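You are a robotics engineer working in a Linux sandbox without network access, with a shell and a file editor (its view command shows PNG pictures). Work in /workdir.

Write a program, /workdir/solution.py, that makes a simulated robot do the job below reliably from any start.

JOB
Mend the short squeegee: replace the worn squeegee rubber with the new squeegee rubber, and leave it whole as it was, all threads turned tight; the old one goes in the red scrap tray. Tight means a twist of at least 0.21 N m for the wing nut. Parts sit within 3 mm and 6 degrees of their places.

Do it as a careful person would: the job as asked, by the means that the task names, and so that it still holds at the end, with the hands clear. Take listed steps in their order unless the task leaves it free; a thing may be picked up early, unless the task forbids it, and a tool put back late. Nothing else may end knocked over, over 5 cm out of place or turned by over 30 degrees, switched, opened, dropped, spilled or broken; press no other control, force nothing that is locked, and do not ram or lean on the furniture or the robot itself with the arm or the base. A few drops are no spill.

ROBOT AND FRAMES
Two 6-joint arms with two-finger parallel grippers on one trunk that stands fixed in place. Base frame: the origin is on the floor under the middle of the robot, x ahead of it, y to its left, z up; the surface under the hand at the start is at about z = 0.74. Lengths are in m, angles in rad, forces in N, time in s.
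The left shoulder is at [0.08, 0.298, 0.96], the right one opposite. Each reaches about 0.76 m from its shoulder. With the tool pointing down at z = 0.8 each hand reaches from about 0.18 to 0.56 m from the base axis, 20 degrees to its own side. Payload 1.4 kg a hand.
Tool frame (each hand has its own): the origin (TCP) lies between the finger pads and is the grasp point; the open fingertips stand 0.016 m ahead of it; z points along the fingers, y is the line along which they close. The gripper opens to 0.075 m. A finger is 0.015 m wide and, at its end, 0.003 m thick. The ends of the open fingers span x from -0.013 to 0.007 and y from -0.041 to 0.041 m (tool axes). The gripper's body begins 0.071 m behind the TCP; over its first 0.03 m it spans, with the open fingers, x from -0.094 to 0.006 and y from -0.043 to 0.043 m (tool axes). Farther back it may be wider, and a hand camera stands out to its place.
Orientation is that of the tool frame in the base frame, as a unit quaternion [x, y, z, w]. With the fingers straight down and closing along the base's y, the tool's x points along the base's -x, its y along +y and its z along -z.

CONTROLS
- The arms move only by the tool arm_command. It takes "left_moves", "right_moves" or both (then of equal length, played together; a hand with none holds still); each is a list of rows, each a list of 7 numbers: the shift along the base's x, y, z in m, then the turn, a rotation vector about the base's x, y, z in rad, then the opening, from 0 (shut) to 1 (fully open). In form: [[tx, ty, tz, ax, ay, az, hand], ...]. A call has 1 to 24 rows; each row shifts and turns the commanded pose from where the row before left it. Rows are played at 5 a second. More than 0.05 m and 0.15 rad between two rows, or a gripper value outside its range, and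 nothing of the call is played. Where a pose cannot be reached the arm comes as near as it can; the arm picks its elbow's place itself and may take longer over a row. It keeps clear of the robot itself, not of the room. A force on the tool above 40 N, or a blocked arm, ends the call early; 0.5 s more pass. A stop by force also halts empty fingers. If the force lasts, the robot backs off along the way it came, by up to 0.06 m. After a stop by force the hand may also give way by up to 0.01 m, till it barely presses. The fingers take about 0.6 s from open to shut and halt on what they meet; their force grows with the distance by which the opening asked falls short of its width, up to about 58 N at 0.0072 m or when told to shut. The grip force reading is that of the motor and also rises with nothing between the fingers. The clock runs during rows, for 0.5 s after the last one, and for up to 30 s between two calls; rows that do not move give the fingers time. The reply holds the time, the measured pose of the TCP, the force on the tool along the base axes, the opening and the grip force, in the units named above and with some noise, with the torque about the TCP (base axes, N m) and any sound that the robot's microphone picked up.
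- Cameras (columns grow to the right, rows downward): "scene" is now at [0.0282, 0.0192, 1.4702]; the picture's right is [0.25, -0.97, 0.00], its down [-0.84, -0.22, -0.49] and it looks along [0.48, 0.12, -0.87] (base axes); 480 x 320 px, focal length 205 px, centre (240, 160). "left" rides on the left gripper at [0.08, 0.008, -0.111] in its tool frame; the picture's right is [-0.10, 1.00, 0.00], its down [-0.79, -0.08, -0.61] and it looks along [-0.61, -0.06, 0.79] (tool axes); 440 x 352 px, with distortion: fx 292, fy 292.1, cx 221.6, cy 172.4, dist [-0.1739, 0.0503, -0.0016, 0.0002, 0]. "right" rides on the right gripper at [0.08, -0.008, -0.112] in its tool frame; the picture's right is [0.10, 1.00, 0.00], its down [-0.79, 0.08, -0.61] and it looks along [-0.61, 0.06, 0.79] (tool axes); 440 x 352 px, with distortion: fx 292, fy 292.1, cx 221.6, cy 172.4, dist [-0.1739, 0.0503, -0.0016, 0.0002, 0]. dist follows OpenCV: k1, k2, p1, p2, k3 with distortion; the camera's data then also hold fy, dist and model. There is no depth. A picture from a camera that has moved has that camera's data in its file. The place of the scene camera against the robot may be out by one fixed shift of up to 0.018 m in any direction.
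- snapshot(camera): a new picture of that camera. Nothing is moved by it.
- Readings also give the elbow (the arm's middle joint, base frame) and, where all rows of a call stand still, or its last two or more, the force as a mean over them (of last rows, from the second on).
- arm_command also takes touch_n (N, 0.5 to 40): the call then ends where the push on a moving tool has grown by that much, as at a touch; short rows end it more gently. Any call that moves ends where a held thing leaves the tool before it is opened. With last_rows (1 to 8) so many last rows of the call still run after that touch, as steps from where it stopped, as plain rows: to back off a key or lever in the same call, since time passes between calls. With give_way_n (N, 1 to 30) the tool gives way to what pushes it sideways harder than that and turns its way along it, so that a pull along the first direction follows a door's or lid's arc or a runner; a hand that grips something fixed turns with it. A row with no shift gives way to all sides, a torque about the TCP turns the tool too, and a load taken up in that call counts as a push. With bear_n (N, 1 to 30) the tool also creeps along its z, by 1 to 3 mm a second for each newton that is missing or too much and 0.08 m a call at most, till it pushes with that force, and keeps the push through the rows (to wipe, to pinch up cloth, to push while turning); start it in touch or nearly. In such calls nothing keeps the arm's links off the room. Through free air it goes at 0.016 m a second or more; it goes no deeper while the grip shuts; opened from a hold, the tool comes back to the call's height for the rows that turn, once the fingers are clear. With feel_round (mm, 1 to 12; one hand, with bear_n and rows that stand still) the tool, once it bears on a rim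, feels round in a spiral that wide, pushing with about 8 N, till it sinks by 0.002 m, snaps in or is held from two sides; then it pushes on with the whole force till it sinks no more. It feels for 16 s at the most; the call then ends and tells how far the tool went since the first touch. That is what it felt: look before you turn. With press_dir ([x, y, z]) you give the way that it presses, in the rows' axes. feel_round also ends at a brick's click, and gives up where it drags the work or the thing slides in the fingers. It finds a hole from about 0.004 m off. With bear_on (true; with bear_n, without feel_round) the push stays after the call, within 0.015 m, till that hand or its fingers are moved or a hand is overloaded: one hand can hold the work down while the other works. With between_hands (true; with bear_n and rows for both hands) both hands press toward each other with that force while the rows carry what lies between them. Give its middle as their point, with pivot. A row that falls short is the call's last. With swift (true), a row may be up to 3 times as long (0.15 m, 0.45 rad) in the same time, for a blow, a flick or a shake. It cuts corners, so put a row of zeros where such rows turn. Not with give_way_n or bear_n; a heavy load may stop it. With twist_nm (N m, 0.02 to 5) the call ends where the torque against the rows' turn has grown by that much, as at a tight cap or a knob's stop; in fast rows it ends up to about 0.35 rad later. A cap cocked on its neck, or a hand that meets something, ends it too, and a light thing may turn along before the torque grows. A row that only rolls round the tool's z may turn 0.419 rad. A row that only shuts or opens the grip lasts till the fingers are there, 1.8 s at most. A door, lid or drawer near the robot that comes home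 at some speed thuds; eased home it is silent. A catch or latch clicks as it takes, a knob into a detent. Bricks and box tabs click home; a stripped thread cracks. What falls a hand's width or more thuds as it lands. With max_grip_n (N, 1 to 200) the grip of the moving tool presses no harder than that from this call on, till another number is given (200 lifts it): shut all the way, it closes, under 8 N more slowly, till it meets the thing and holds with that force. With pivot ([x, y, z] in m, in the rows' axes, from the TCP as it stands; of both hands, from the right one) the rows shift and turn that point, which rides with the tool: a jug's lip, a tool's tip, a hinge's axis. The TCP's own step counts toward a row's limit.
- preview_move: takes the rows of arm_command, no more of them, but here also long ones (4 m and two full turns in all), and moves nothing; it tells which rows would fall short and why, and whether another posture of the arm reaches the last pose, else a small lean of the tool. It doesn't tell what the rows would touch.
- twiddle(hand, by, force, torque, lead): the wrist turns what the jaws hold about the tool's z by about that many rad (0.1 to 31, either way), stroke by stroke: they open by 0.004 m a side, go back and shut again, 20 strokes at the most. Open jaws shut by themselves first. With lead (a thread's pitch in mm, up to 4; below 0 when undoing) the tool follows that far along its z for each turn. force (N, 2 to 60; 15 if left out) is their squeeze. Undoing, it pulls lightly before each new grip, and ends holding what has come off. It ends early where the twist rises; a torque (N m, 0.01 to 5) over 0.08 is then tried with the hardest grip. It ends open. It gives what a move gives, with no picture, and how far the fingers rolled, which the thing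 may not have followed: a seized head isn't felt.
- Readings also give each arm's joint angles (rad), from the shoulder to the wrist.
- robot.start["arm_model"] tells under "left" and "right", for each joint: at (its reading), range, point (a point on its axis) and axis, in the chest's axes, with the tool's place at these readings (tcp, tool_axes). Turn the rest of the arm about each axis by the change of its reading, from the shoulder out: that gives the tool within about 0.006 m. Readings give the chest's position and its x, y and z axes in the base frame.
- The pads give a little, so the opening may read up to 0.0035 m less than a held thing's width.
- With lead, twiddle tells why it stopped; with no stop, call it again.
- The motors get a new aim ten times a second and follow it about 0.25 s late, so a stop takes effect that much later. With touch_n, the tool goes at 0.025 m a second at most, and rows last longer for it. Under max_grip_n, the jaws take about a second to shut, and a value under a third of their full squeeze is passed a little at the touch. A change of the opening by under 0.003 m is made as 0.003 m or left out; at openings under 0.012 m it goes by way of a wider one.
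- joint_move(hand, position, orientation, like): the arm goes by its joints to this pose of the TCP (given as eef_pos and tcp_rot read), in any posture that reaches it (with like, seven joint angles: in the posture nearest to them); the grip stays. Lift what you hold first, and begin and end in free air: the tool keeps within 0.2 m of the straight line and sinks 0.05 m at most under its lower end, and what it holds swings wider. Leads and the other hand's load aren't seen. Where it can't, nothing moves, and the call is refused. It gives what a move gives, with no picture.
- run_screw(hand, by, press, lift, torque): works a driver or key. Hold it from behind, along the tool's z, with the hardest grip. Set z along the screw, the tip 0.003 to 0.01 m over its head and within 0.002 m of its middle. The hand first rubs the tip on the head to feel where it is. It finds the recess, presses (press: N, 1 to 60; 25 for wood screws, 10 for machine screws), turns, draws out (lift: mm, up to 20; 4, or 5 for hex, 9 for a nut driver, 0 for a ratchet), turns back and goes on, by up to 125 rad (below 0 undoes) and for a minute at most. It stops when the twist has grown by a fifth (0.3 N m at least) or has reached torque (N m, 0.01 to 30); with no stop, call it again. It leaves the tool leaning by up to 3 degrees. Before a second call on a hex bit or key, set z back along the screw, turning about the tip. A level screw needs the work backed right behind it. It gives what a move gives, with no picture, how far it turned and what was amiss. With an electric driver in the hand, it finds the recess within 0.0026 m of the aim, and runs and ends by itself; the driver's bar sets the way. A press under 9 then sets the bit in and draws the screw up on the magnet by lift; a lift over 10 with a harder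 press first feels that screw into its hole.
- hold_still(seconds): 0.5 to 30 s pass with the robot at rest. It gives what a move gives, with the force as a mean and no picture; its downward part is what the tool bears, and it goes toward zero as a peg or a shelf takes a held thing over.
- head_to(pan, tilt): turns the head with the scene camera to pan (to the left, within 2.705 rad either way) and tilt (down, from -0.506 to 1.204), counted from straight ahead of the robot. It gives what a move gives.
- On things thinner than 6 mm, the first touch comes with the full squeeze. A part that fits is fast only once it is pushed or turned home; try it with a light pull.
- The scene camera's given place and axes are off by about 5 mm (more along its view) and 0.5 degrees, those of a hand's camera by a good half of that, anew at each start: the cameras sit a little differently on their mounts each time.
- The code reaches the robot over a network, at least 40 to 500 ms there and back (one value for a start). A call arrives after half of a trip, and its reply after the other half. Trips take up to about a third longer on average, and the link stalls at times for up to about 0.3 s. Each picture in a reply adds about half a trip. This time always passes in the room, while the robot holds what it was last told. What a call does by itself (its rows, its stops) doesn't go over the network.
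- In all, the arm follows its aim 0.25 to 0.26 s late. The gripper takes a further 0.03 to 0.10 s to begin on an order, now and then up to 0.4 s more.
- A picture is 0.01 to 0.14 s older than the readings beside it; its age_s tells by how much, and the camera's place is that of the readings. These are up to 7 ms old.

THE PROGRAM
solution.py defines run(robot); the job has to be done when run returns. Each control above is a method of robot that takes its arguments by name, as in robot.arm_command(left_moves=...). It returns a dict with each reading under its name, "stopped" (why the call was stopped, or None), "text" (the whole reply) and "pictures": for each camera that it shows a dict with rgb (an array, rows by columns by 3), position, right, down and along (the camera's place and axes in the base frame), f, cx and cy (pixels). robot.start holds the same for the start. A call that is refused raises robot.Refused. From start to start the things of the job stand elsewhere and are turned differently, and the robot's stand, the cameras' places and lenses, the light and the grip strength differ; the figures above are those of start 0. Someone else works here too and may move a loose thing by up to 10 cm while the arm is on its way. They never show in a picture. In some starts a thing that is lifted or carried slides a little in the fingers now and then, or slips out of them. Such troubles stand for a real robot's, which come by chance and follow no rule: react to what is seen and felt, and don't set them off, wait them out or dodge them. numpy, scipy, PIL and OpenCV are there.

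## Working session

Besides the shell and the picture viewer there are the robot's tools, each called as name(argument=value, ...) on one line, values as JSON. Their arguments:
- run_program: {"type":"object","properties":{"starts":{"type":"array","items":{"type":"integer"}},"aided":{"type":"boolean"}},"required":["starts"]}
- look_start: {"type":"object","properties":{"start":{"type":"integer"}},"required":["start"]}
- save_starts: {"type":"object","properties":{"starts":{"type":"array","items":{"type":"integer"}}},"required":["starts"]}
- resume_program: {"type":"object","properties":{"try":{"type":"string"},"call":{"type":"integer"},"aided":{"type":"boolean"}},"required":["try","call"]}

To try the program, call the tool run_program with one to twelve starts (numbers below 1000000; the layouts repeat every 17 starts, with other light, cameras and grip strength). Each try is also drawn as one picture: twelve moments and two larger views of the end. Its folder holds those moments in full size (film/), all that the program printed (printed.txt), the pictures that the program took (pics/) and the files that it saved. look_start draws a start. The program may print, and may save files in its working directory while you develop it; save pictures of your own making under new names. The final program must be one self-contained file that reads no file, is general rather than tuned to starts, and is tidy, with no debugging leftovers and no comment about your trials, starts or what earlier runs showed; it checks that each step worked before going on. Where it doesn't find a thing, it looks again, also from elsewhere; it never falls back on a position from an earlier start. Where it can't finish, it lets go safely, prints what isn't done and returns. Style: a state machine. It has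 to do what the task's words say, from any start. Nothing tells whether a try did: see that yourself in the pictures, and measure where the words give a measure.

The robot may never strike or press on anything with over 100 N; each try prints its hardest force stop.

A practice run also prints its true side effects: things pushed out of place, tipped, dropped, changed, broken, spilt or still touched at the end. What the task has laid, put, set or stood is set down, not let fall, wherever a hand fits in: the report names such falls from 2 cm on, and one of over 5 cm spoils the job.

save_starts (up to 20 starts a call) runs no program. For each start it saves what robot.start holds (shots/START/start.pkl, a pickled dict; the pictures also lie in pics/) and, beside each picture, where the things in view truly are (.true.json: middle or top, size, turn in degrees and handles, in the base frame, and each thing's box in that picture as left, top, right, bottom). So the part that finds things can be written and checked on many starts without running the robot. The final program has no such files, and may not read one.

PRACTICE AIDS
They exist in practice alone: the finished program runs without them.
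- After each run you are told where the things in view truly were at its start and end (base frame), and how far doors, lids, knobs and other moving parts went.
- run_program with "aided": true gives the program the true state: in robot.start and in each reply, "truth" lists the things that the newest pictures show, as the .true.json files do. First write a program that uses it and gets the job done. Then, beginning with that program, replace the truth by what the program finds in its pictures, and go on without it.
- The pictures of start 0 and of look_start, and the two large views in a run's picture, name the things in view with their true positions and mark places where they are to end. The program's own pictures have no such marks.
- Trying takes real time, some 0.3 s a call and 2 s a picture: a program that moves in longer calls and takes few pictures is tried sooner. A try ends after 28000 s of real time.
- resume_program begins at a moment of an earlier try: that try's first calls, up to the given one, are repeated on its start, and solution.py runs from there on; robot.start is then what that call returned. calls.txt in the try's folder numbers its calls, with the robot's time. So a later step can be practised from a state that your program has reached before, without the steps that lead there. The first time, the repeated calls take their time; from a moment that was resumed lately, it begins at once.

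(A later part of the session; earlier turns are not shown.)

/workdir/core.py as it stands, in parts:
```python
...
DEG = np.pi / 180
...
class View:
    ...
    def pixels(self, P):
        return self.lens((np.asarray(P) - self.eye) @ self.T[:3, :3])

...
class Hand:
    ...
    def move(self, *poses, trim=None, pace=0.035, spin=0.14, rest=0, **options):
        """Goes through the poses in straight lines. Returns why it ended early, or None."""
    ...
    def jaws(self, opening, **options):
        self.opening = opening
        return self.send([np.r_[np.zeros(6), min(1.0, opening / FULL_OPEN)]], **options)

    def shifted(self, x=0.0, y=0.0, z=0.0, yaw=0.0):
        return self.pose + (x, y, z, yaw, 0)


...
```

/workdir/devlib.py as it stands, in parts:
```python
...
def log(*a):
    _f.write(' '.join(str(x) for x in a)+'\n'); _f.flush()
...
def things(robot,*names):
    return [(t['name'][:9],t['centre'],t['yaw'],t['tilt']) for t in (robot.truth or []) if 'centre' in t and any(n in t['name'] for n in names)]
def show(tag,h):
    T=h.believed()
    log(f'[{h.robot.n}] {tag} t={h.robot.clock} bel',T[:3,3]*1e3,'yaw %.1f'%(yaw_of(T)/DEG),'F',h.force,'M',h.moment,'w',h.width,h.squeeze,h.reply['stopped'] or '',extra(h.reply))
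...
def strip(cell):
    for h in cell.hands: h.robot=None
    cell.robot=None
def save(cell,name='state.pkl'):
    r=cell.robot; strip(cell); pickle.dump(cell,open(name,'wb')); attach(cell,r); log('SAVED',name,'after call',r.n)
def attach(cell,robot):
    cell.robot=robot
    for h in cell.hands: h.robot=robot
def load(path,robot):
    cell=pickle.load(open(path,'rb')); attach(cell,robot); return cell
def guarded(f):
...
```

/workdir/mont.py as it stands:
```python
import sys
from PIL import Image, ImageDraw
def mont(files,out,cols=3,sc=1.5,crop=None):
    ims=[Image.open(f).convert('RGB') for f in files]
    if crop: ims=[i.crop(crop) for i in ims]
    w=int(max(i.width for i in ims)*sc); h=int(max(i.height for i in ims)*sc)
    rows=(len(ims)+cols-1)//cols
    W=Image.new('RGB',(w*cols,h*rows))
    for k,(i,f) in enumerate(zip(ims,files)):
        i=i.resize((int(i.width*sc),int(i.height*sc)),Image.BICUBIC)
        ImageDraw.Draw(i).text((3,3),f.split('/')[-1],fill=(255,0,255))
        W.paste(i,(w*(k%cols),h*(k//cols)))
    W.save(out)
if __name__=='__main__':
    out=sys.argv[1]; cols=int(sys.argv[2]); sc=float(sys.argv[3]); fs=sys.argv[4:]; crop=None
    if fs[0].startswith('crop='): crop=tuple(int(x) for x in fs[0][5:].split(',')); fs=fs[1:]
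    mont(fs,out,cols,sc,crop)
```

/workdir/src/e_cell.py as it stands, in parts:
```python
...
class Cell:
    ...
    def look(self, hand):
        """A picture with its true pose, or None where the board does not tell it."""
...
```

```bash
cd /workdir && d=$(ls -d runs/* | tail -1) && echo $d && cat $d/dev.txt; python3 mont.py my/m1.png 4 1 $(ls $d/pics/*left*.png | tail -16)
```

```text
runs/009_start0
  [2] servo err [-0.46 -2.16 -0.95 -1.16 -0.68 -1.42] model [ 0.3   1.39 -0.72  0.38 -0.07  0.08] F [-3.99  2.05  0.3 ] (179, np.float64(0.8905472636815921))
  [4] servo err [ 1.33 -1.34  2.74 -0.53 -0.51  0.18] model [ 0.05  1.1  -1.24  0.42  0.15  0.07] F [ 4.4  -1.97 -0.93] (181, np.float64(0.900497512437811))
[('wing nut', [0.405, 0.155, 0.781], -90.0, 0), ('wing nut', [0.405, 0.065, 0.781], -90.0, 0)]
  [6] servo err [-0.62 -0.45 -1.24 -0.22  0.1   0.34] model [ 0.41  0.17 -0.56  0.37 -0.07  0.03] F [-0.43 -0.25  1.78] (146, np.float64(0.8957055214723927))
  [8] servo err [-0.68  0.33  0.1  -0.11 -0.1   0.38] model [-0.15 -0.04 -0.89  0.33 -0.12 -0.15] F [-4.68  1.3   0.83] (141, np.float64(0.9096774193548387))
[9] shut t=74.4 bel [-0.07 44.39 27.3 ] yaw -90.2 F [ 0.53 -0.45  2.52] M [ 0.08  0.1  -0.02] w 0.0117 57.6  
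[ 0.01 44.91 26.59] [('wing nut', [0.405, 0.155, 0.781], -90.0, 0), ('wing nut', [0.405, 0.065, 0.781], -90.0, 0)]
SAVED state.pkl after call 10
[11] turn cmd -87 t=76.2 bel [ 0.01 44.4  27.2 ] yaw -88.7 F [-2.92  2.26  1.49] M [ 0.   -0.01 -0.22] w 0.0117 58.2  
[12] turn cmd -84 t=77.5 bel [-0.04 44.55 27.3 ] yaw -85.7 F [ 2.76 -0.54  3.91] M [ 0.02  0.03 -0.17] w 0.0117 58.1  
[13] turn cmd -81 t=78.8 bel [ 0.01 43.92 27.29] yaw -82.4 F [ 2.28 -0.16  2.37] M [-0.02  0.03 -0.14] w 0.0115 58.1  
[14] turn cmd -78 t=80.1 bel [ 0.19 43.97 27.06] yaw -79.1 F [ 3.16 -0.89  5.75] M [-0.01  0.06 -0.1 ] w 0.0115 58.4  
[15] turn cmd -75 t=81.5 bel [ 0.34 43.57 27.23] yaw -76.2 F [ 3.08 -1.    3.95] M [-0.03  0.03 -0.05] w 0.0114 58.0  
[ 0.2  43.55 26.5 ] [('wing nut', [0.405, 0.155, 0.781], -89.0, 0), ('wing nut', [0.405, 0.065, 0.781], -90.0, 0), ('squeegee ', [0.429, 0.11, 0.767], -90.0, 0)]
[17] turn cmd -55 t=83.7 bel [ 0.91 43.94 27.23] yaw -56.6 F [ 0.21 -0.06  1.36] M [ 0.14 -0.13 -0.11] w 0.0112 58.5  
[18] turn cmd -35 t=85.4 bel [ 0.83 44.02 26.7 ] yaw -36.3 F [ 1.62 -1.69  4.98] M [ 0.36  0.12 -0.1 ] w 0.0112 57.9  
[19] turn cmd -15 t=87.1 bel [ 1.27 44.54 27.36] yaw -16.2 F [ 1.99 -1.67  4.41] M [ 0.42  0.06 -0.08] w 0.0112 58.1  
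[20] turn cmd 5 t=88.8 bel [ 1.31 45.02 27.29] yaw 3.7 F [ 3.82 -1.83  4.68] M [ 0.47  0.22 -0.1 ] w 0.0112 57.6  
[21] turn cmd 25 t=90.5 bel [ 1.11 44.84 27.33] yaw 23.4 F [0.68 0.01 4.76] M [ 0.35  0.15 -0.08] w 0.0114 57.6  
[22] turn cmd 45 t=92.3 bel [ 0.61 44.95 27.12] yaw 43.7 F [0.38 0.26 4.61] M [ 0.4   0.11 -0.07] w 0.0114 58.1  
[ 0.74 45.7  26.58] [('wing nut', [0.405, 0.155, 0.782], 28.0, 0), ('wing nut', [0.405, 0.065, 0.781], -90.0, 0), ('squeegee ', [0.429, 0.11, 0.767], -90.0, 0)]
[25] back t=96.9 bel [ 1.02 41.07 27.04] yaw -134.1 F [-1.2  0.5  0.5] M [0.02 0.   0.03] w 0.0404 0.0  
  [26] servo err [-0.74  2.77  1.39  0.4   0.42 -0.45] model [-0.28  1.16 -1.43  0.06 -0.16 -0.47] F [-1.2  0.5  0.5] (145, np.float64(0.847953216374269))
[('wing nut', [0.405, 0.155, 0.782], 28.0, 0), ('wing nut', [0.405, 0.065, 0.781], -90.0, 0), ('squeegee ', [0.429, 0.11, 0.767], -90.0, 0)]
[27] shut t=98.5 bel [-1.46 43.07 26.34] yaw -135.0 F [ 0.09 -0.42  0.41] M [0.06 0.06 0.06] w 0.0112 57.9  
[28] turned t=101.8 bel [ 1.44 44.71 26.84] yaw 43.7 F [ 3.21 -0.58  2.73] M [ 0.32  0.14 -0.06] w 0.0114 58.0  
[ 1.48 45.7  25.96] [('wing nut', [0.405, 0.155, 0.782], -153.0, 0), ('wing nut', [0.405, 0.065, 0.781], -90.0, 0), ('squeegee ', [0.429, 0.11, 0.767], -90.0, 0)]
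[31] back t=106.5 bel [-0.19 42.28 28.27] yaw -134.2 F [-3.4  0.3  1. ] M [-0.05 -0.03  0.07] w 0.0404 0.0  
  [32] servo err [-0.89  2.22 -0.27  0.25  0.65 -0.41] model [ 1.08  0.5  -0.5   0.12 -0.15 -0.36] F [-3.4  0.3  1. ] (150, np.float64(0.8522727272727273))
[('wing nut', [0.405, 0.155, 0.782], -152.0, 0), ('wing nut', [0.405, 0.065, 0.781], -90.0, 0), ('squeegee ', [0.429, 0.11, 0.767], -90.0, 0)]
[33] shut t=108.2 bel [-1.16 42.67 28.1 ] yaw -134.9 F [ 0.72 -0.08  2.3 ] M [0.06 0.16 0.05] w 0.0114 57.4  
[34] turned t=111.5 bel [ 1.63 45.07 28.63] yaw 43.4 F [ 1.2  -0.37  2.97] M [ 0.38  0.12 -0.09] w 0.0114 58.0  
[ 1.41 45.3  27.95] [('wing nut', [0.405, 0.155, 0.783], 28.0, 0), ('wing nut', [0.405, 0.065, 0.781], -90.0, 0), ('squeegee ', [0.429, 0.11, 0.767], -90.0, 0)]
[37] back t=116.3 bel [ 0.43 41.37 28.95] yaw -134.3 F [-2.9  0.8  0.4] M [-0.03 -0.03  0.06] w 0.0404 0.0  
  [38] servo err [-1.39  3.33 -0.1   0.52  0.8  -0.28] model [ 0.96  0.3  -0.85  0.08 -0.23 -0.41] F [-2.9  0.8  0.4] (152, np.float64(0.8587570621468926))
[('wing nut', [0.405, 0.155, 0.783], 28.0, 0), ('wing nut', [0.405, 0.065, 0.781], -90.0, 0), ('squeegee ', [0.429, 0.11, 0.767], -90.0, 0)]
[39] shut t=118.1 bel [-1.47 43.07 28.67] yaw -135.0 F [-4.47  1.77  0.9 ] M [-0.03 -0.15  0.04] w 0.0114 57.4  
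[40] turned t=121.4 bel [ 1.83 46.   28.91] yaw 43.7 F [ 2.02 -1.1   5.05] M [ 0.51  0.06 -0.09] w 0.0114 58.0  
[ 1.61 45.81 28.73] [('wing nut', [0.405, 0.155, 0.783], -152.0, 0), ('wing nut', [0.405, 0.065, 0.781], -90.0, 0), ('squeegee ', [0.429, 0.11, 0.767], -90.0, 0)]
[43] back t=126.0 bel [ 1.31 42.57 30.09] yaw -134.4 F [1.  0.1 0.2] M [-0.02 -0.01  0.04] w 0.0404 0.0  
  [44] servo err [-2.82  1.82 -0.9   0.52  0.9  -0.3 ] model [ 1.51  0.61 -0.69  0.06 -0.23 -0.29] F [1.  0.1 0.2] (153, np.float64(0.8315217391304348))
[('wing nut', [0.405, 0.155, 0.783], -152.0, 0), ('wing nut', [0.405, 0.065, 0.781], -90.0, 0), ('squeegee ', [0.429, 0.11, 0.767], -90.0, 0)]
[45] shut t=127.8 bel [-0.38 43.56 30.02] yaw -135.1 F [-3.56  1.44  0.81] M [-0.08 -0.09  0.03] w 0.0111 57.5  
[46] turned t=131.0 bel [ 0.28 44.46 29.97] yaw 43.7 F [ 2.63 -0.92  7.25] M [ 0.36  0.13 -0.1 ] w 0.0112 57.5  
[ 0.25 44.42 29.62] [('wing nut', [0.405, 0.155, 0.784], 26.0, 0), ('wing nut', [0.405, 0.065, 0.781], -90.0, 0), ('squeegee ', [0.429, 0.11, 0.767], -90.0, 0)]
SAVED s3.pkl after call 47
[49] back t=135.8 bel [ 1.63 40.95 30.16] yaw -134.5 F [0.5 0.1 0.7] M [ 0.   -0.03  0.03] w 0.0402 0.1  
  [50] servo err [-2.88  3.56 -0.56  0.48  0.88 -0.21] model [ 1.26  0.49 -0.6   0.02 -0.34 -0.32] F [0.5 0.1 0.7] (150, np.float64(0.847457627118644))
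[('wing nut', [0.405, 0.155, 0.784], 26.0, 0), ('wing nut', [0.405, 0.065, 0.781], -90.0, 0), ('squeegee ', [0.429, 0.11, 0.767], -90.0, 0)]
[51] shut t=137.4 bel [-1.2  42.64 30.07] yaw -135.0 F [-3.43  1.74  0.6 ] M [-0.07 -0.13  0.04] w 0.0112 58.5  
[52] turned t=140.7 bel [ 1.69 45.57 30.68] yaw 43.5 F [ 4.32 -1.7   3.21] M [ 0.48  0.12 -0.07] w 0.0114 58.6  
[ 1.41 45.48 29.89] [('wing nut', [0.405, 0.155, 0.784], -153.0, 0), ('wing nut', [0.405, 0.065, 0.781], -90.0, 0), ('squeegee ', [0.429, 0.11, 0.767], -90.0, 0)]
[55] back t=145.4 bel [ 0.37 41.52 30.75] yaw -134.2 F [-2.8  1.6  1.1] M [-0.01 -0.02  0.05] w 0.0404 0.2  
  [56] servo err [-1.72  2.57 -0.8   0.58  0.8  -0.59] model [ 1.35  0.91 -0.46  0.16 -0.3  -0.22] F [-2.8  1.6  1.1] (159, np.float64(0.8457446808510638))
[('wing nut', [0.405, 0.155, 0.784], -152.0, 0), ('wing nut', [0.405, 0.065, 0.781], -90.0, 0), ('squeegee ', [0.429, 0.11, 0.767], -90.0, 0)]
[57] shut t=146.9 bel [-1.45 42.17 30.86] yaw -134.9 F [-3.4   2.7   0.79] M [-0.09  0.02  0.02] w 0.0114 58.7  
[58] turned t=150.2 bel [ 1.59 45.17 31.26] yaw 43.7 F [ 3.   -1.23  2.68] M [ 0.39  0.12 -0.1 ] w 0.0114 57.6  
[ 1.34 45.47 30.48] [('wing nut', [0.405, 0.155, 0.785], 27.0, 0), ('wing nut', [0.405, 0.065, 0.781], -90.0, 0), ('squeegee ', [0.429, 0.11, 0.767], -90.0, 0)]
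```

View /workdir/my/m1.png

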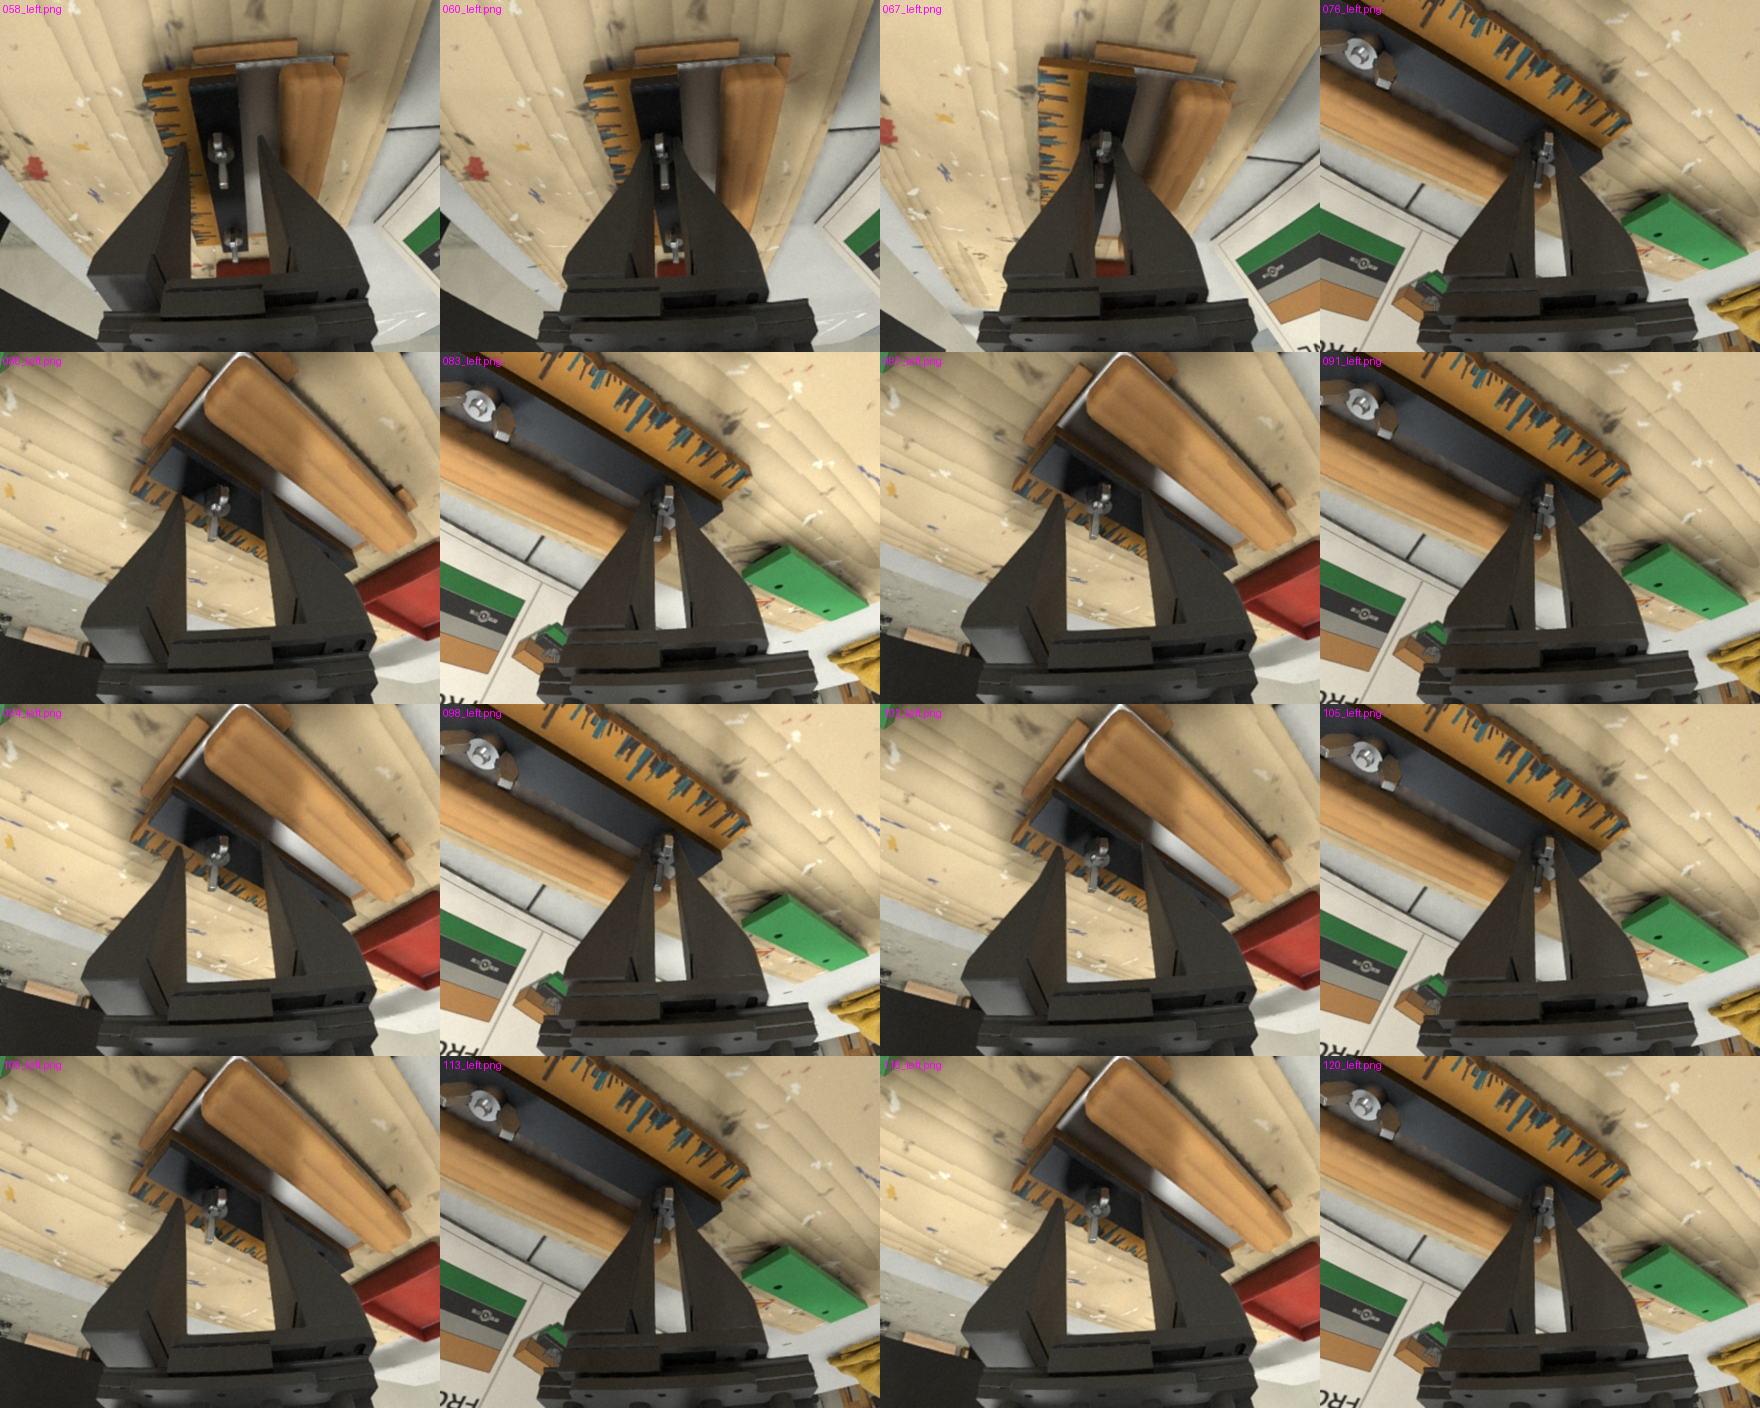

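```bash
cd /workdir && sed -n '83,87p' runs/009_start0/calls.txt && python3 - <<'EOF'
s=open('devlib.py').read()
s=s.replace("r=cell.robot; strip(cell); pickle.dump(cell,open(name,'wb')); attach(cell,r); log('SAVED',name,'after call',r.n)","r=cell.robot; cell.calls=r.n; strip(cell); pickle.dump(cell,open(name,'wb')); attach(cell,r); log('SAVED',name,'after call',r.n)")
s=s.replace("cell=pickle.load(open(path,'rb')); attach(cell,robot); return cell","cell=pickle.load(open(path,'rb')); attach(cell,robot); robot.n=getattr(cell,'calls',n); return cell").replace("def load(path,robot):","def load(path,robot,n=38):")
s=s.replace("return [(t['name'][:9],t['centre'],t['yaw'],t['tilt'])","return [(t['name'][:9],[round(x*1000) for x in t['centre']],round(t['yaw']),t['tilt'])")
open('devlib.py','w').write(s)
EOF
cat > solution.py <<'EOF'
import sys; sys.path.insert(0,'/workdir')
from devlib import *
@guarded
def run(robot):
    c=load('/workdir/runs/009_start0/s3.pkl',robot,85)
    h=c.hands[0]
    for s in range(4,22):
        h.jaws(0.04)
        h.move(h.shifted(yaw=-180*DEG),spin=0.3,rest=1)
        v=c.look(h); log(s,'back',v and v.tool[:3,3]*1e3,things(robot,'nut')[:1])
        h.jaws(0)
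        h.move(h.shifted(yaw=180*DEG,z=0.0005),spin=0.3,rest=2); show('turned',h)
        v=c.look(h); log(s,'end',v and v.tool[:3,3]*1e3, things(robot,'nut','holder'))
        save(c,f's{s}.pkl')
EOF
```

```text
83 127.8 s arm_command
84 131.0 s arm_command
85 131.3 s snapshot
86 132.6 s arm_command
87 135.8 s arm_command
```

resume_program(try="009_start0", call=85, aided=true)

```text
start 0: the program ran to its end; ended at 306 s after 108 calls; force stops 0; side effects: none; picture: runs/010_start0/film.png
truly, at the start (base frame, m): new squeegee rubber middle [0.419, 0.345, 0.761], turned -90.0 degrees; clamp bar middle [0.405, 0.11, 0.768], turned -90.0 degrees; wing nut middle [0.405, 0.155, 0.781], turned -90.0 degrees; wing nut middle [0.405, 0.065, 0.781], turned -90.0 degrees; worn squeegee rubber middle [0.393, 0.11, 0.759], turned -90.0 degrees; red scrap tray top [0.425, -0.13, 0.753], turned -90.0 degrees; red scrap tray middle [0.425, -0.13, 0.761], turned -90.0 degrees; squeegee work board middle [0.375, 0.11, 0.748], turned -90.0 degrees; squeegee holder middle [0.429, 0.11, 0.767], turned -90.0 degrees; squeegee leaflet middle [0.679, 0.192, 0.873], turned -103.0 degrees
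truly, at the end (base frame, m): new squeegee rubber middle [0.419, 0.345, 0.761], turned -90.0 degrees; clamp bar middle [0.405, 0.109, 0.768], turned -90.0 degrees; wing nut middle [0.405, 0.154, 0.787], turned -82.0 degrees; wing nut middle [0.405, 0.064, 0.781], turned -90.0 degrees; worn squeegee rubber middle [0.393, 0.109, 0.759], turned -90.0 degrees; red scrap tray top [0.425, -0.13, 0.753], turned -90.0 degrees; squeegee holder middle [0.429, 0.109, 0.767], turned -90.0 degrees; squeegee work board middle [0.375, 0.11, 0.748], turned -90.0 degrees; squeegee leaflet middle [0.679, 0.192, 0.873], turned -103.0 degrees; red scrap tray middle [0.425, -0.13, 0.761], turned -90.0 degrees
```

```bash
cd /workdir && d=$(ls -d runs/* | tail -1) && echo $d && cat $d/dev.txt | sed "s/('wing nut', \[405, 65, 781\], -90, 0), //" | cut -c1-170; python3 mont.py my/m1.png 6 2 crop=150,90,300,230 $(ls $d/pics/*left*.png | tail -36 | awk 'NR%2==1')
```

```text
runs/010_start0
4 back [ 2.1  41.88 29.89] [('wing nut', [405, 155, 784], 26, 0)]
[90] turned t=140.6 bel [ 1.42 45.2  30.9 ] yaw 43.6 F [1.2  0.16 3.83] M [ 0.37  0.1  -0.08] w 0.0112 58.0  
4 end [ 1.35 45.38 30.33] [('wing nut', [405, 155, 784], -153, 0), ('squeegee ', [429, 110, 767], -90, 0)]
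SAVED s4.pkl after call 91
5 back [ 1.29 41.94 30.3 ] [('wing nut', [405, 155, 784], -153, 0)]
[96] turned t=150.3 bel [ 1.26 45.26 31.29] yaw 43.8 F [-1.45  0.88  0.21] M [ 0.36  0.09 -0.11] w 0.0114 58.4  
5 end [ 1.18 45.7  30.41] [('wing nut', [405, 155, 785], 28, 0), ('wing nut', [404, 65, 782], -90, 0), ('squeegee ', [429, 110, 767], -90, 0)]
SAVED s5.pkl after call 97
6 back [ 1.39 42.57 31.43] [('wing nut', [405, 155, 785], 28, 0)]
[102] turned t=159.9 bel [ 0.83 45.52 32.34] yaw 43.6 F [ 2.92 -1.15  4.83] M [ 0.31  0.14 -0.08] w 0.0112 57.9  
6 end [ 0.73 45.29 31.67] [('wing nut', [405, 155, 785], -153, 0), ('squeegee ', [429, 110, 767], -90, 0)]
SAVED s6.pkl after call 103
7 back [ 2.07 43.06 32.22] [('wing nut', [405, 155, 785], -153, 0)]
[108] turned t=169.6 bel [ 0.61 44.67 33.36] yaw 43.5 F [ 3.46 -1.2   3.03] M [ 0.28  0.12 -0.08] w 0.0112 58.4  
7 end [ 0.4  44.88 32.47] [('wing nut', [405, 155, 786], 26, 0), ('squeegee ', [429, 110, 767], -90, 0)]
SAVED s7.pkl after call 109
8 back [ 1.14 42.91 32.81] [('wing nut', [405, 155, 786], 26, 0)]
[114] turned t=179.1 bel [ 1.11 45.05 33.58] yaw 43.8 F [ 2.89 -1.    3.34] M [ 0.3   0.09 -0.12] w 0.0112 57.2  
8 end [ 1.12 45.42 32.99] [('wing nut', [405, 155, 786], -153, 0), ('squeegee ', [429, 110, 767], -90, 0)]
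SAVED s8.pkl after call 115
9 back [ 1.7  42.18 33.43] [('wing nut', [405, 155, 786], -153, 0)]
[120] turned t=189.1 bel [ 1.47 45.22 34.59] yaw 43.7 F [ 4.33 -1.36  2.29] M [ 0.3   0.15 -0.11] w 0.0112 58.2  
9 end [ 1.49 45.83 33.44] [('wing nut', [405, 155, 787], 27, 0), ('squeegee ', [429, 110, 767], -90, 0)]
SAVED s9.pkl after call 121
10 back [ 0.41 42.19 34.87] [('wing nut', [405, 155, 787], 27, 0)]
[126] turned t=198.8 bel [ 1.9  45.63 35.62] yaw 43.4 F [ 3.86 -0.82  4.89] M [ 0.33  0.11 -0.12] w 0.0112 58.0  
10 end [ 1.82 46.21 35.11] [('wing nut', [405, 155, 787], -153, 0), ('squeegee ', [429, 110, 767], -90, 0)]
SAVED s10.pkl after call 127
11 back [ 0.94 42.08 34.82] [('wing nut', [405, 155, 787], -153, 0)]
[132] turned t=208.5 bel [ 0.89 43.63 36.18] yaw 44.2 F [-2.26  2.19  0.79] M [-0.07 -0.02 -0.06] w 0.0112 57.4  
11 end [ 1.38 45.55 35.59] [('wing nut', [405, 154, 788], 28, 1), ('squeegee ', [429, 110, 767], -90, 0)]
SAVED s11.pkl after call 133
12 back [ 1.   42.95 35.15] [('wing nut', [405, 155, 787], 28, 0)]
[138] turned t=218.1 bel [ 0.42 43.35 36.25] yaw 43.9 F [0.41 1.09 1.18] M [ 0.02 -0.01 -0.03] w 0.0111 58.1  
12 end [ 0.7  44.9  35.31] [('wing nut', [405, 154, 788], -153, 2), ('squeegee ', [429, 110, 767], -90, 0)]
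SAVED s12.pkl after call 139
13 back [ 1.16 41.59 36.24] [('wing nut', [405, 154, 787], -153, 0)]
[144] turned t=227.8 bel [ 1.59 43.87 36.99] yaw 44.0 F [4.12 0.58 2.57] M [ 0.05  0.03 -0.04] w 0.0112 57.8  
13 end [ 1.74 45.7  36.19] [('wing nut', [405, 154, 788], 28, 1), ('squeegee ', [429, 110, 767], -90, 0)]
SAVED s13.pkl after call 145
14 back [ 1.68 42.62 37.83] [('wing nut', [405, 154, 787], 28, 0)]
[150] turned t=237.6 bel [ 0.56 43.64 38.67] yaw 43.8 F [ 3.37 -0.14  4.19] M [ 0.06  0.03 -0.07] w 0.0111 58.4  
14 end [ 0.98 45.1  37.9 ] [('wing nut', [405, 155, 788], -155, 2), ('squeegee ', [429, 110, 767], -90, 0)]
SAVED s14.pkl after call 151
15 back [ 1.67 41.8  37.55] [('wing nut', [405, 155, 787], -154, 0)]
[156] turned t=247.7 bel [ 1.22 44.16 38.62] yaw 43.9 F [1.18 0.53 2.34] M [-0.04 -0.04 -0.1 ] w 0.0111 58.2  
15 end [ 1.38 45.56 37.66] [('wing nut', [405, 154, 788], 26, 2), ('squeegee ', [429, 110, 767], -90, 0)]
SAVED s15.pkl after call 157
16 back [ 0.97 43.1  39.31] [('wing nut', [405, 154, 787], 26, 0)]
[162] turned t=257.6 bel [ 0.8  43.96 39.62] yaw 43.9 F [2.8  0.01 3.83] M [ 0.11 -0.01 -0.04] w 0.0109 58.3  
16 end [ 1.11 45.07 39.12] [('wing nut', [405, 155, 788], -156, 2), ('squeegee ', [429, 110, 767], -90, 0)]
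SAVED s16.pkl after call 163
17 back [ 1.11 42.02 39.74] [('wing nut', [406, 155, 787], -155, 0)]
[168] turned t=267.4 bel [ 1.22 43.96 40.71] yaw 44.0 F [0.24 0.85 4.02] M [ 0.03 -0.01 -0.06] w 0.0024 58.1  
17 end [ 1.44 45.3  40.51] [('wing nut', [405, 154, 788], 43, 1), ('squeegee ', [429, 110, 767], -90, 0)]
SAVED s17.pkl after call 169
18 back [ 2.3  42.56 40.42] [('wing nut', [405, 155, 787], 43, 0)]
[174] turned t=276.9 bel [ 0.22 43.46 41.09] yaw 43.7 F [ 2.59 -0.26  2.94] M [ 0.01 -0.04 -0.02] w 0.0024 57.8  
18 end [ 0.48 44.86 40.37] [('wing nut', [405, 154, 787], -133, 0), ('squeegee ', [429, 109, 767], -90, 0)]
SAVED s18.pkl after call 175
19 back [ 1.68 42.82 41.73] [('wing nut', [405, 155, 787], -134, 0)]
[180] turned t=286.4 bel [ 0.92 44.13 42.08] yaw 43.6 F [1.2  0.67 4.79] M [ 0.08 -0.05 -0.08] w 0.0024 57.9  
19 end [ 1.06 45.23 41.46] [('wing nut', [405, 154, 787], 45, 0), ('squeegee ', [429, 109, 767], -90, 0)]
SAVED s19.pkl after call 181
20 back [ 1.76 42.52 41.93] [('wing nut', [405, 154, 787], 45, 0)]
[186] turned t=296.2 bel [ 0.75 43.69 42.13] yaw 43.9 F [ 4.13 -0.2   1.78] M [-0.01 -0.04 -0.05] w 0.0024 58.2  
20 end [ 0.91 45.34 41.28] [('wing nut', [405, 154, 787], -134, 0), ('wing nut', [405, 64, 781], -90, 0), ('squeegee ', [429, 109, 767], -90, 0)]
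SAVED s20.pkl after call 187
21 back [ 2.39 41.76 43.73] [('wing nut', [405, 154, 787], -133, 0)]
[192] turned t=306.1 bel [-1.58 39.98 42.04] yaw 44.1 F [ 4.14 -1.62 -1.64] M [-0.09 -0.02 -0.03] w 0.0 39.1  
21 end [-1.84 38.89 41.75] [('wing nut', [405, 154, 787], -82, 0), ('wing nut', [405, 64, 781], -90, 0), ('squeegee ', [429, 109, 767], -90, 0)]
SAVED s21.pkl after call 193
```

View /workdir/my/m1.png

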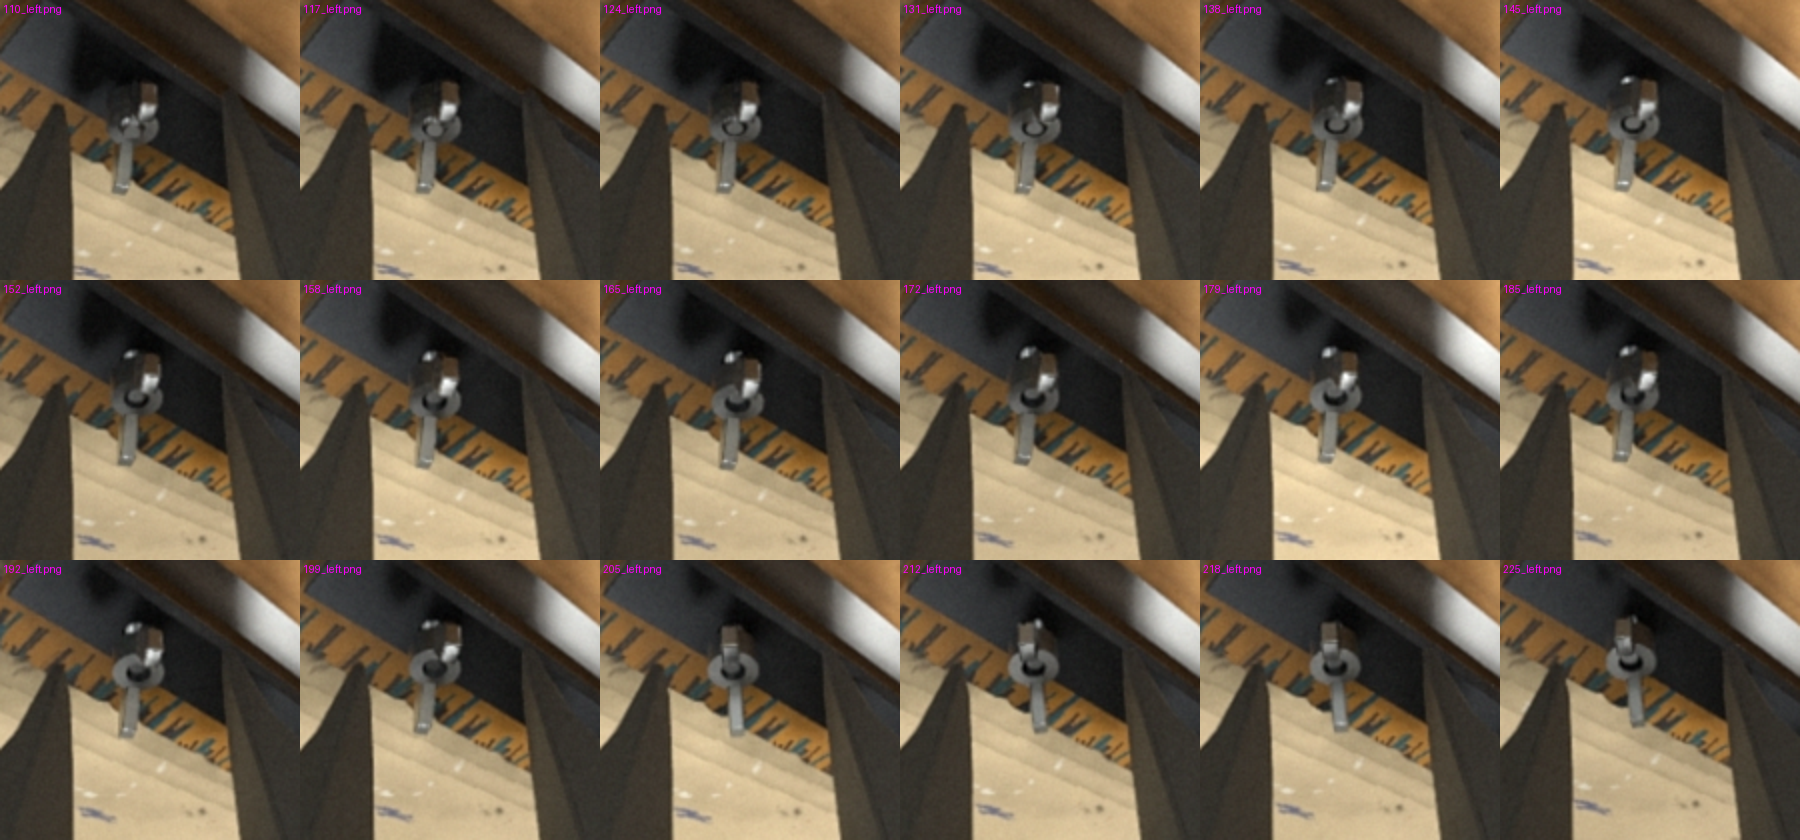

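```bash
cd /workdir && cat > solution.py <<'EOF'
import sys; sys.path.insert(0,'/workdir')
from devlib import *
@guarded
def run(robot):
    c=load('/workdir/runs/010_start0/s12.pkl',robot)
    h=c.hands[0]
    views=[]
    def look(tag):
        v=c.look(h); views.append((tag,v,h.width)); log(tag,v and v.tool[:3,3]*1e3,'F',h.force,'w',h.width,things(robot,'nut','holder')); return v
    for k in range(4):
        h.move(h.shifted(z=0.003),rest=2); look('lift')
    h.move((-0.075,0.06,0.045,0,10*DEG),rest=1); look('over')
    h.move((-0.075,0.06,0.016,0,10*DEG),rest=2); look('low')
    for k in range(7):
        h.move(h.shifted(z=-0.002),rest=2); look('down')
    h.jaws(0.04); look('open')
    h.move(h.shifted(z=0.03),rest=1); look('up')
    for yaw in (45,-45,-90,-135):
        h.move((-0.075,0.06,0.03,yaw*DEG,0),spin=0.3,rest=1); look('nut')
    for p in ((-0.045,0.06,0.03,0,0),(-0.105,0.06,0.03,0,-0.1),(-0.075,0.03,0.03,-90*DEG,0)):
        h.move(p,spin=0.3,rest=1); look('nut')
    h.move(h.shifted(z=0.03))
    for p in ((0,0.045,0.05,0,0),(0.03,0.045,0.05,0,0),(-0.03,0.045,0.05,0,0),(0,0.045,0.05,-90*DEG,0),(0,0.015,0.05,-90*DEG,0)):
        h.move(p,spin=0.3,rest=1); look('stud')
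    pickle.dump(views,open('views.pkl','wb'))
    save(c)
EOF
```

```text
(no output)
```

resume_program(try="010_start0", call=139, aided=true)

```text
start 0: the program ran to its end; ended at 272 s after 55 calls; force stops 0; side effects: none; picture: runs/011_start0/film.png
truly, at the start (base frame, m): new squeegee rubber middle [0.419, 0.345, 0.761], turned -90.0 degrees; clamp bar middle [0.405, 0.11, 0.768], turned -90.0 degrees; wing nut middle [0.405, 0.155, 0.781], turned -90.0 degrees; wing nut middle [0.405, 0.065, 0.781], turned -90.0 degrees; worn squeegee rubber middle [0.393, 0.11, 0.759], turned -90.0 degrees; red scrap tray top [0.425, -0.13, 0.753], turned -90.0 degrees; red scrap tray middle [0.425, -0.13, 0.761], turned -90.0 degrees; squeegee work board middle [0.375, 0.11, 0.748], turned -90.0 degrees; squeegee holder middle [0.429, 0.11, 0.767], turned -90.0 degrees; squeegee leaflet middle [0.679, 0.192, 0.873], turned -103.0 degrees
truly, at the end (base frame, m): new squeegee rubber middle [0.419, 0.345, 0.761], turned -90.0 degrees; clamp bar middle [0.405, 0.11, 0.768], turned -90.0 degrees; wing nut middle [0.329, 0.169, 0.758], turned 163.0 degrees; wing nut middle [0.405, 0.065, 0.781], turned -90.0 degrees; worn squeegee rubber middle [0.394, 0.11, 0.759], turned -90.0 degrees; red scrap tray top [0.425, -0.13, 0.753], turned -90.0 degrees; squeegee holder middle [0.429, 0.11, 0.767], turned -90.0 degrees; squeegee work board middle [0.375, 0.11, 0.748], turned -90.0 degrees; red scrap tray middle [0.425, -0.13, 0.761], turned -90.0 degrees; squeegee leaflet middle [0.679, 0.192, 0.873], turned -103.0 degrees
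```

```bash
cd /workdir && d=$(ls -d runs/* | tail -1) && echo $d && cat $d/dev.txt | sed "s/('wing nut', \[405, 65, 781\], -90, 0), //" | cut -c1-170; cat > zoom.py <<'EOF'
import sys,pickle,numpy as np,cv2
from core import *
def crop(v,P,r=50,k=3,marks=None):
    u,w=v.pixels([P])[0]
    M=np.array([[k,0,k*(r-u)],[0,k,k*(r-w)]],float)
    im=cv2.warpAffine(v.rgb,M,(2*r*k,2*r*k),flags=cv2.INTER_CUBIC)
    if marks is not None:
        for p in marks: cv2.circle(im,tuple((M@np.r_[p,1]).round().astype(int).tolist()),0,(255,0,255),-1)
    return im
def sheet(ims,cols,out='my/m1.png'):
    ims=list(ims)
    while len(ims)%cols: ims.append(ims[0]*0)
    cv2.imwrite(out,np.vstack([np.hstack(ims[i:i+cols]) for i in range(0,len(ims),cols)])[...,::-1])
EOF
python3 - <<EOF
from zoom import *
V=pickle.load(open('$d/views.pkl','rb'))
ims=[]
for t,v,w in V:
    if v is None: continue
    if t in('over','low'): ims.append(crop(v,v.tool[:3,3]+(0,0,.005),48,4))
    if t in('open','up','nut'): ims.append(crop(v,(-0.075,0.06,0.008),48,4))
    if t=='stud': ims.append(crop(v,(0,0.045,0.028),24,8))
sheet(ims,4)
EOF
```

```text
runs/011_start0
lift [ 0.57 44.87 36.59] F [-0.26  0.58 -2.33] w 0.0111 [('wing nut', [405, 154, 789], -153, 2), ('squeegee ', [429, 110, 767], -90, 0)]
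lift [ 0.4  44.66 38.42] F [ 0.3   0.63 -2.79] w 0.0111 [('wing nut', [405, 154, 791], -153, 2), ('squeegee ', [429, 110, 767], -90, 0)]
lift [ 0.43 44.68 40.46] F [ 0.58  0.42 -3.54] w 0.0111 [('wing nut', [405, 154, 793], -153, 2), ('squeegee ', [429, 110, 767], -90, 0)]
lift [-0.14 44.23 44.47] F [ 2.89 -1.06 -2.42] w 0.0112 [('wing nut', [404, 154, 797], -153, 2), ('squeegee ', [429, 110, 767], -90, 0)]
over [-76.83  60.98  44.81] F [ 4.2 -0.9 -1.2] w 0.0112 [('wing nut', [328, 171, 797], 163, 2), ('squeegee ', [429, 110, 767], -90, 0)]
low [-76.98  60.88  20.09] F [0.01 0.35 1.66] w 0.0112 [('wing nut', [328, 171, 772], 163, 2), ('squeegee ', [429, 110, 767], -90, 0)]
down [-76.68  60.79  16.51] F [-1.6   0.73  1.77] w 0.0112 [('wing nut', [328, 171, 769], 163, 2), ('squeegee ', [429, 110, 767], -90, 0)]
down [-76.49  60.64  14.48] F [-2.57  1.11  1.55] w 0.0112 [('wing nut', [328, 171, 767], 163, 2), ('squeegee ', [429, 110, 767], -90, 0)]
down [-75.73  60.26  13.5 ] F [-0.25  0.03  2.18] w 0.0112 [('wing nut', [329, 170, 766], 163, 2), ('squeegee ', [429, 110, 767], -90, 0)]
down [-75.76  60.26  10.56] F [-1.47  0.76  1.85] w 0.0112 [('wing nut', [329, 170, 763], 163, 2), ('squeegee ', [429, 110, 767], -90, 0)]
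down [-74.9   59.82   8.82] F [-0.1   0.36  2.31] w 0.0112 [('wing nut', [330, 170, 761], 163, 2), ('squeegee ', [429, 110, 767], -90, 0)]
down [-75.2   59.37   6.69] F [-0.26  0.41  2.16] w 0.0112 [('wing nut', [329, 169, 759], 163, 2), ('squeegee ', [429, 110, 767], -90, 0)]
down [-75.3   59.35   6.23] F [ 1.7  -0.08  9.79] w 0.0112 [('wing nut', [329, 169, 759], 163, 2), ('squeegee ', [429, 110, 767], -90, 0)]
open [-76.39  59.56   4.26] F [-1.73  1.28  3.42] w 0.0402 [('wing nut', [329, 169, 758], 163, 0), ('squeegee ', [429, 110, 767], -90, 0)]
up [-75.11  57.26  32.34] F [ 1.8  0.6 -2.6] w 0.0402 [('wing nut', [329, 169, 758], 163, 0), ('squeegee ', [429, 110, 767], -90, 0)]
nut [-73.95  58.45  32.13] F [-3.1  0.6  1.6] w 0.0402 [('wing nut', [329, 169, 758], 163, 0), ('squeegee ', [429, 110, 767], -90, 0)]
nut [-74.27  58.02  31.51] F [ 0.3 -0.1  0.4] w 0.0402 [('wing nut', [329, 169, 758], 163, 0), ('squeegee ', [429, 110, 767], -90, 0)]
nut [-78.48  59.04  31.07] F [ 2.5 -2.  -1.9] w 0.0402 [('wing nut', [329, 169, 758], 163, 0), ('squeegee ', [429, 110, 767], -90, 0)]
nut [-78.51  58.41  30.92] F [ 3.9 -0.4 -1.4] w 0.0402 [('wing nut', [329, 169, 758], 163, 0), ('squeegee ', [429, 110, 767], -90, 0)]
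nut [-42.61  58.41  32.74] F [-0.1  0.3  1. ] w 0.0402 [('wing nut', [329, 169, 758], 163, 0), ('squeegee ', [429, 110, 767], -90, 0)]
nut [-103.72   57.36   29.01] F [ 4.8 -1.9 -2.9] w 0.0402 [('wing nut', [329, 169, 758], 163, 0), ('squeegee ', [429, 110, 767], -90, 0)]
nut [-78.91  27.99  30.81] F [ 3.7 -1.7 -1.6] w 0.0402 [('wing nut', [329, 169, 758], 163, 0), ('squeegee ', [429, 110, 767], -90, 0)]
stud [ 0.28 44.33 52.31] F [-5.7  2.2  0.4] w 0.0402 [('wing nut', [329, 169, 758], 163, 0), ('squeegee ', [429, 110, 767], -90, 0)]
stud [30.81 41.76 51.91] F [-6.3  1.8  0.2] w 0.0402 [('squeegee ', [429, 110, 767], -90, 0)]
stud [-34.8   45.59  48.88] F [ 4.8 -1.1 -1.4] w 0.0402 [('wing nut', [329, 169, 758], 163, 0), ('squeegee ', [429, 110, 767], -90, 0)]
stud [-3.06 45.55 50.72] F [ 1.2 -1.5 -2.5] w 0.0402 [('wing nut', [329, 169, 758], 163, 0), ('squeegee ', [429, 110, 767], -90, 0)]
stud [ 0.69  9.59 53.57] F [-5.3  3.1  0. ] w 0.0402 [('wing nut', [329, 169, 758], 163, 0), ('squeegee ', [429, 110, 767], -90, 0)]
SAVED state.pkl after call 194
```

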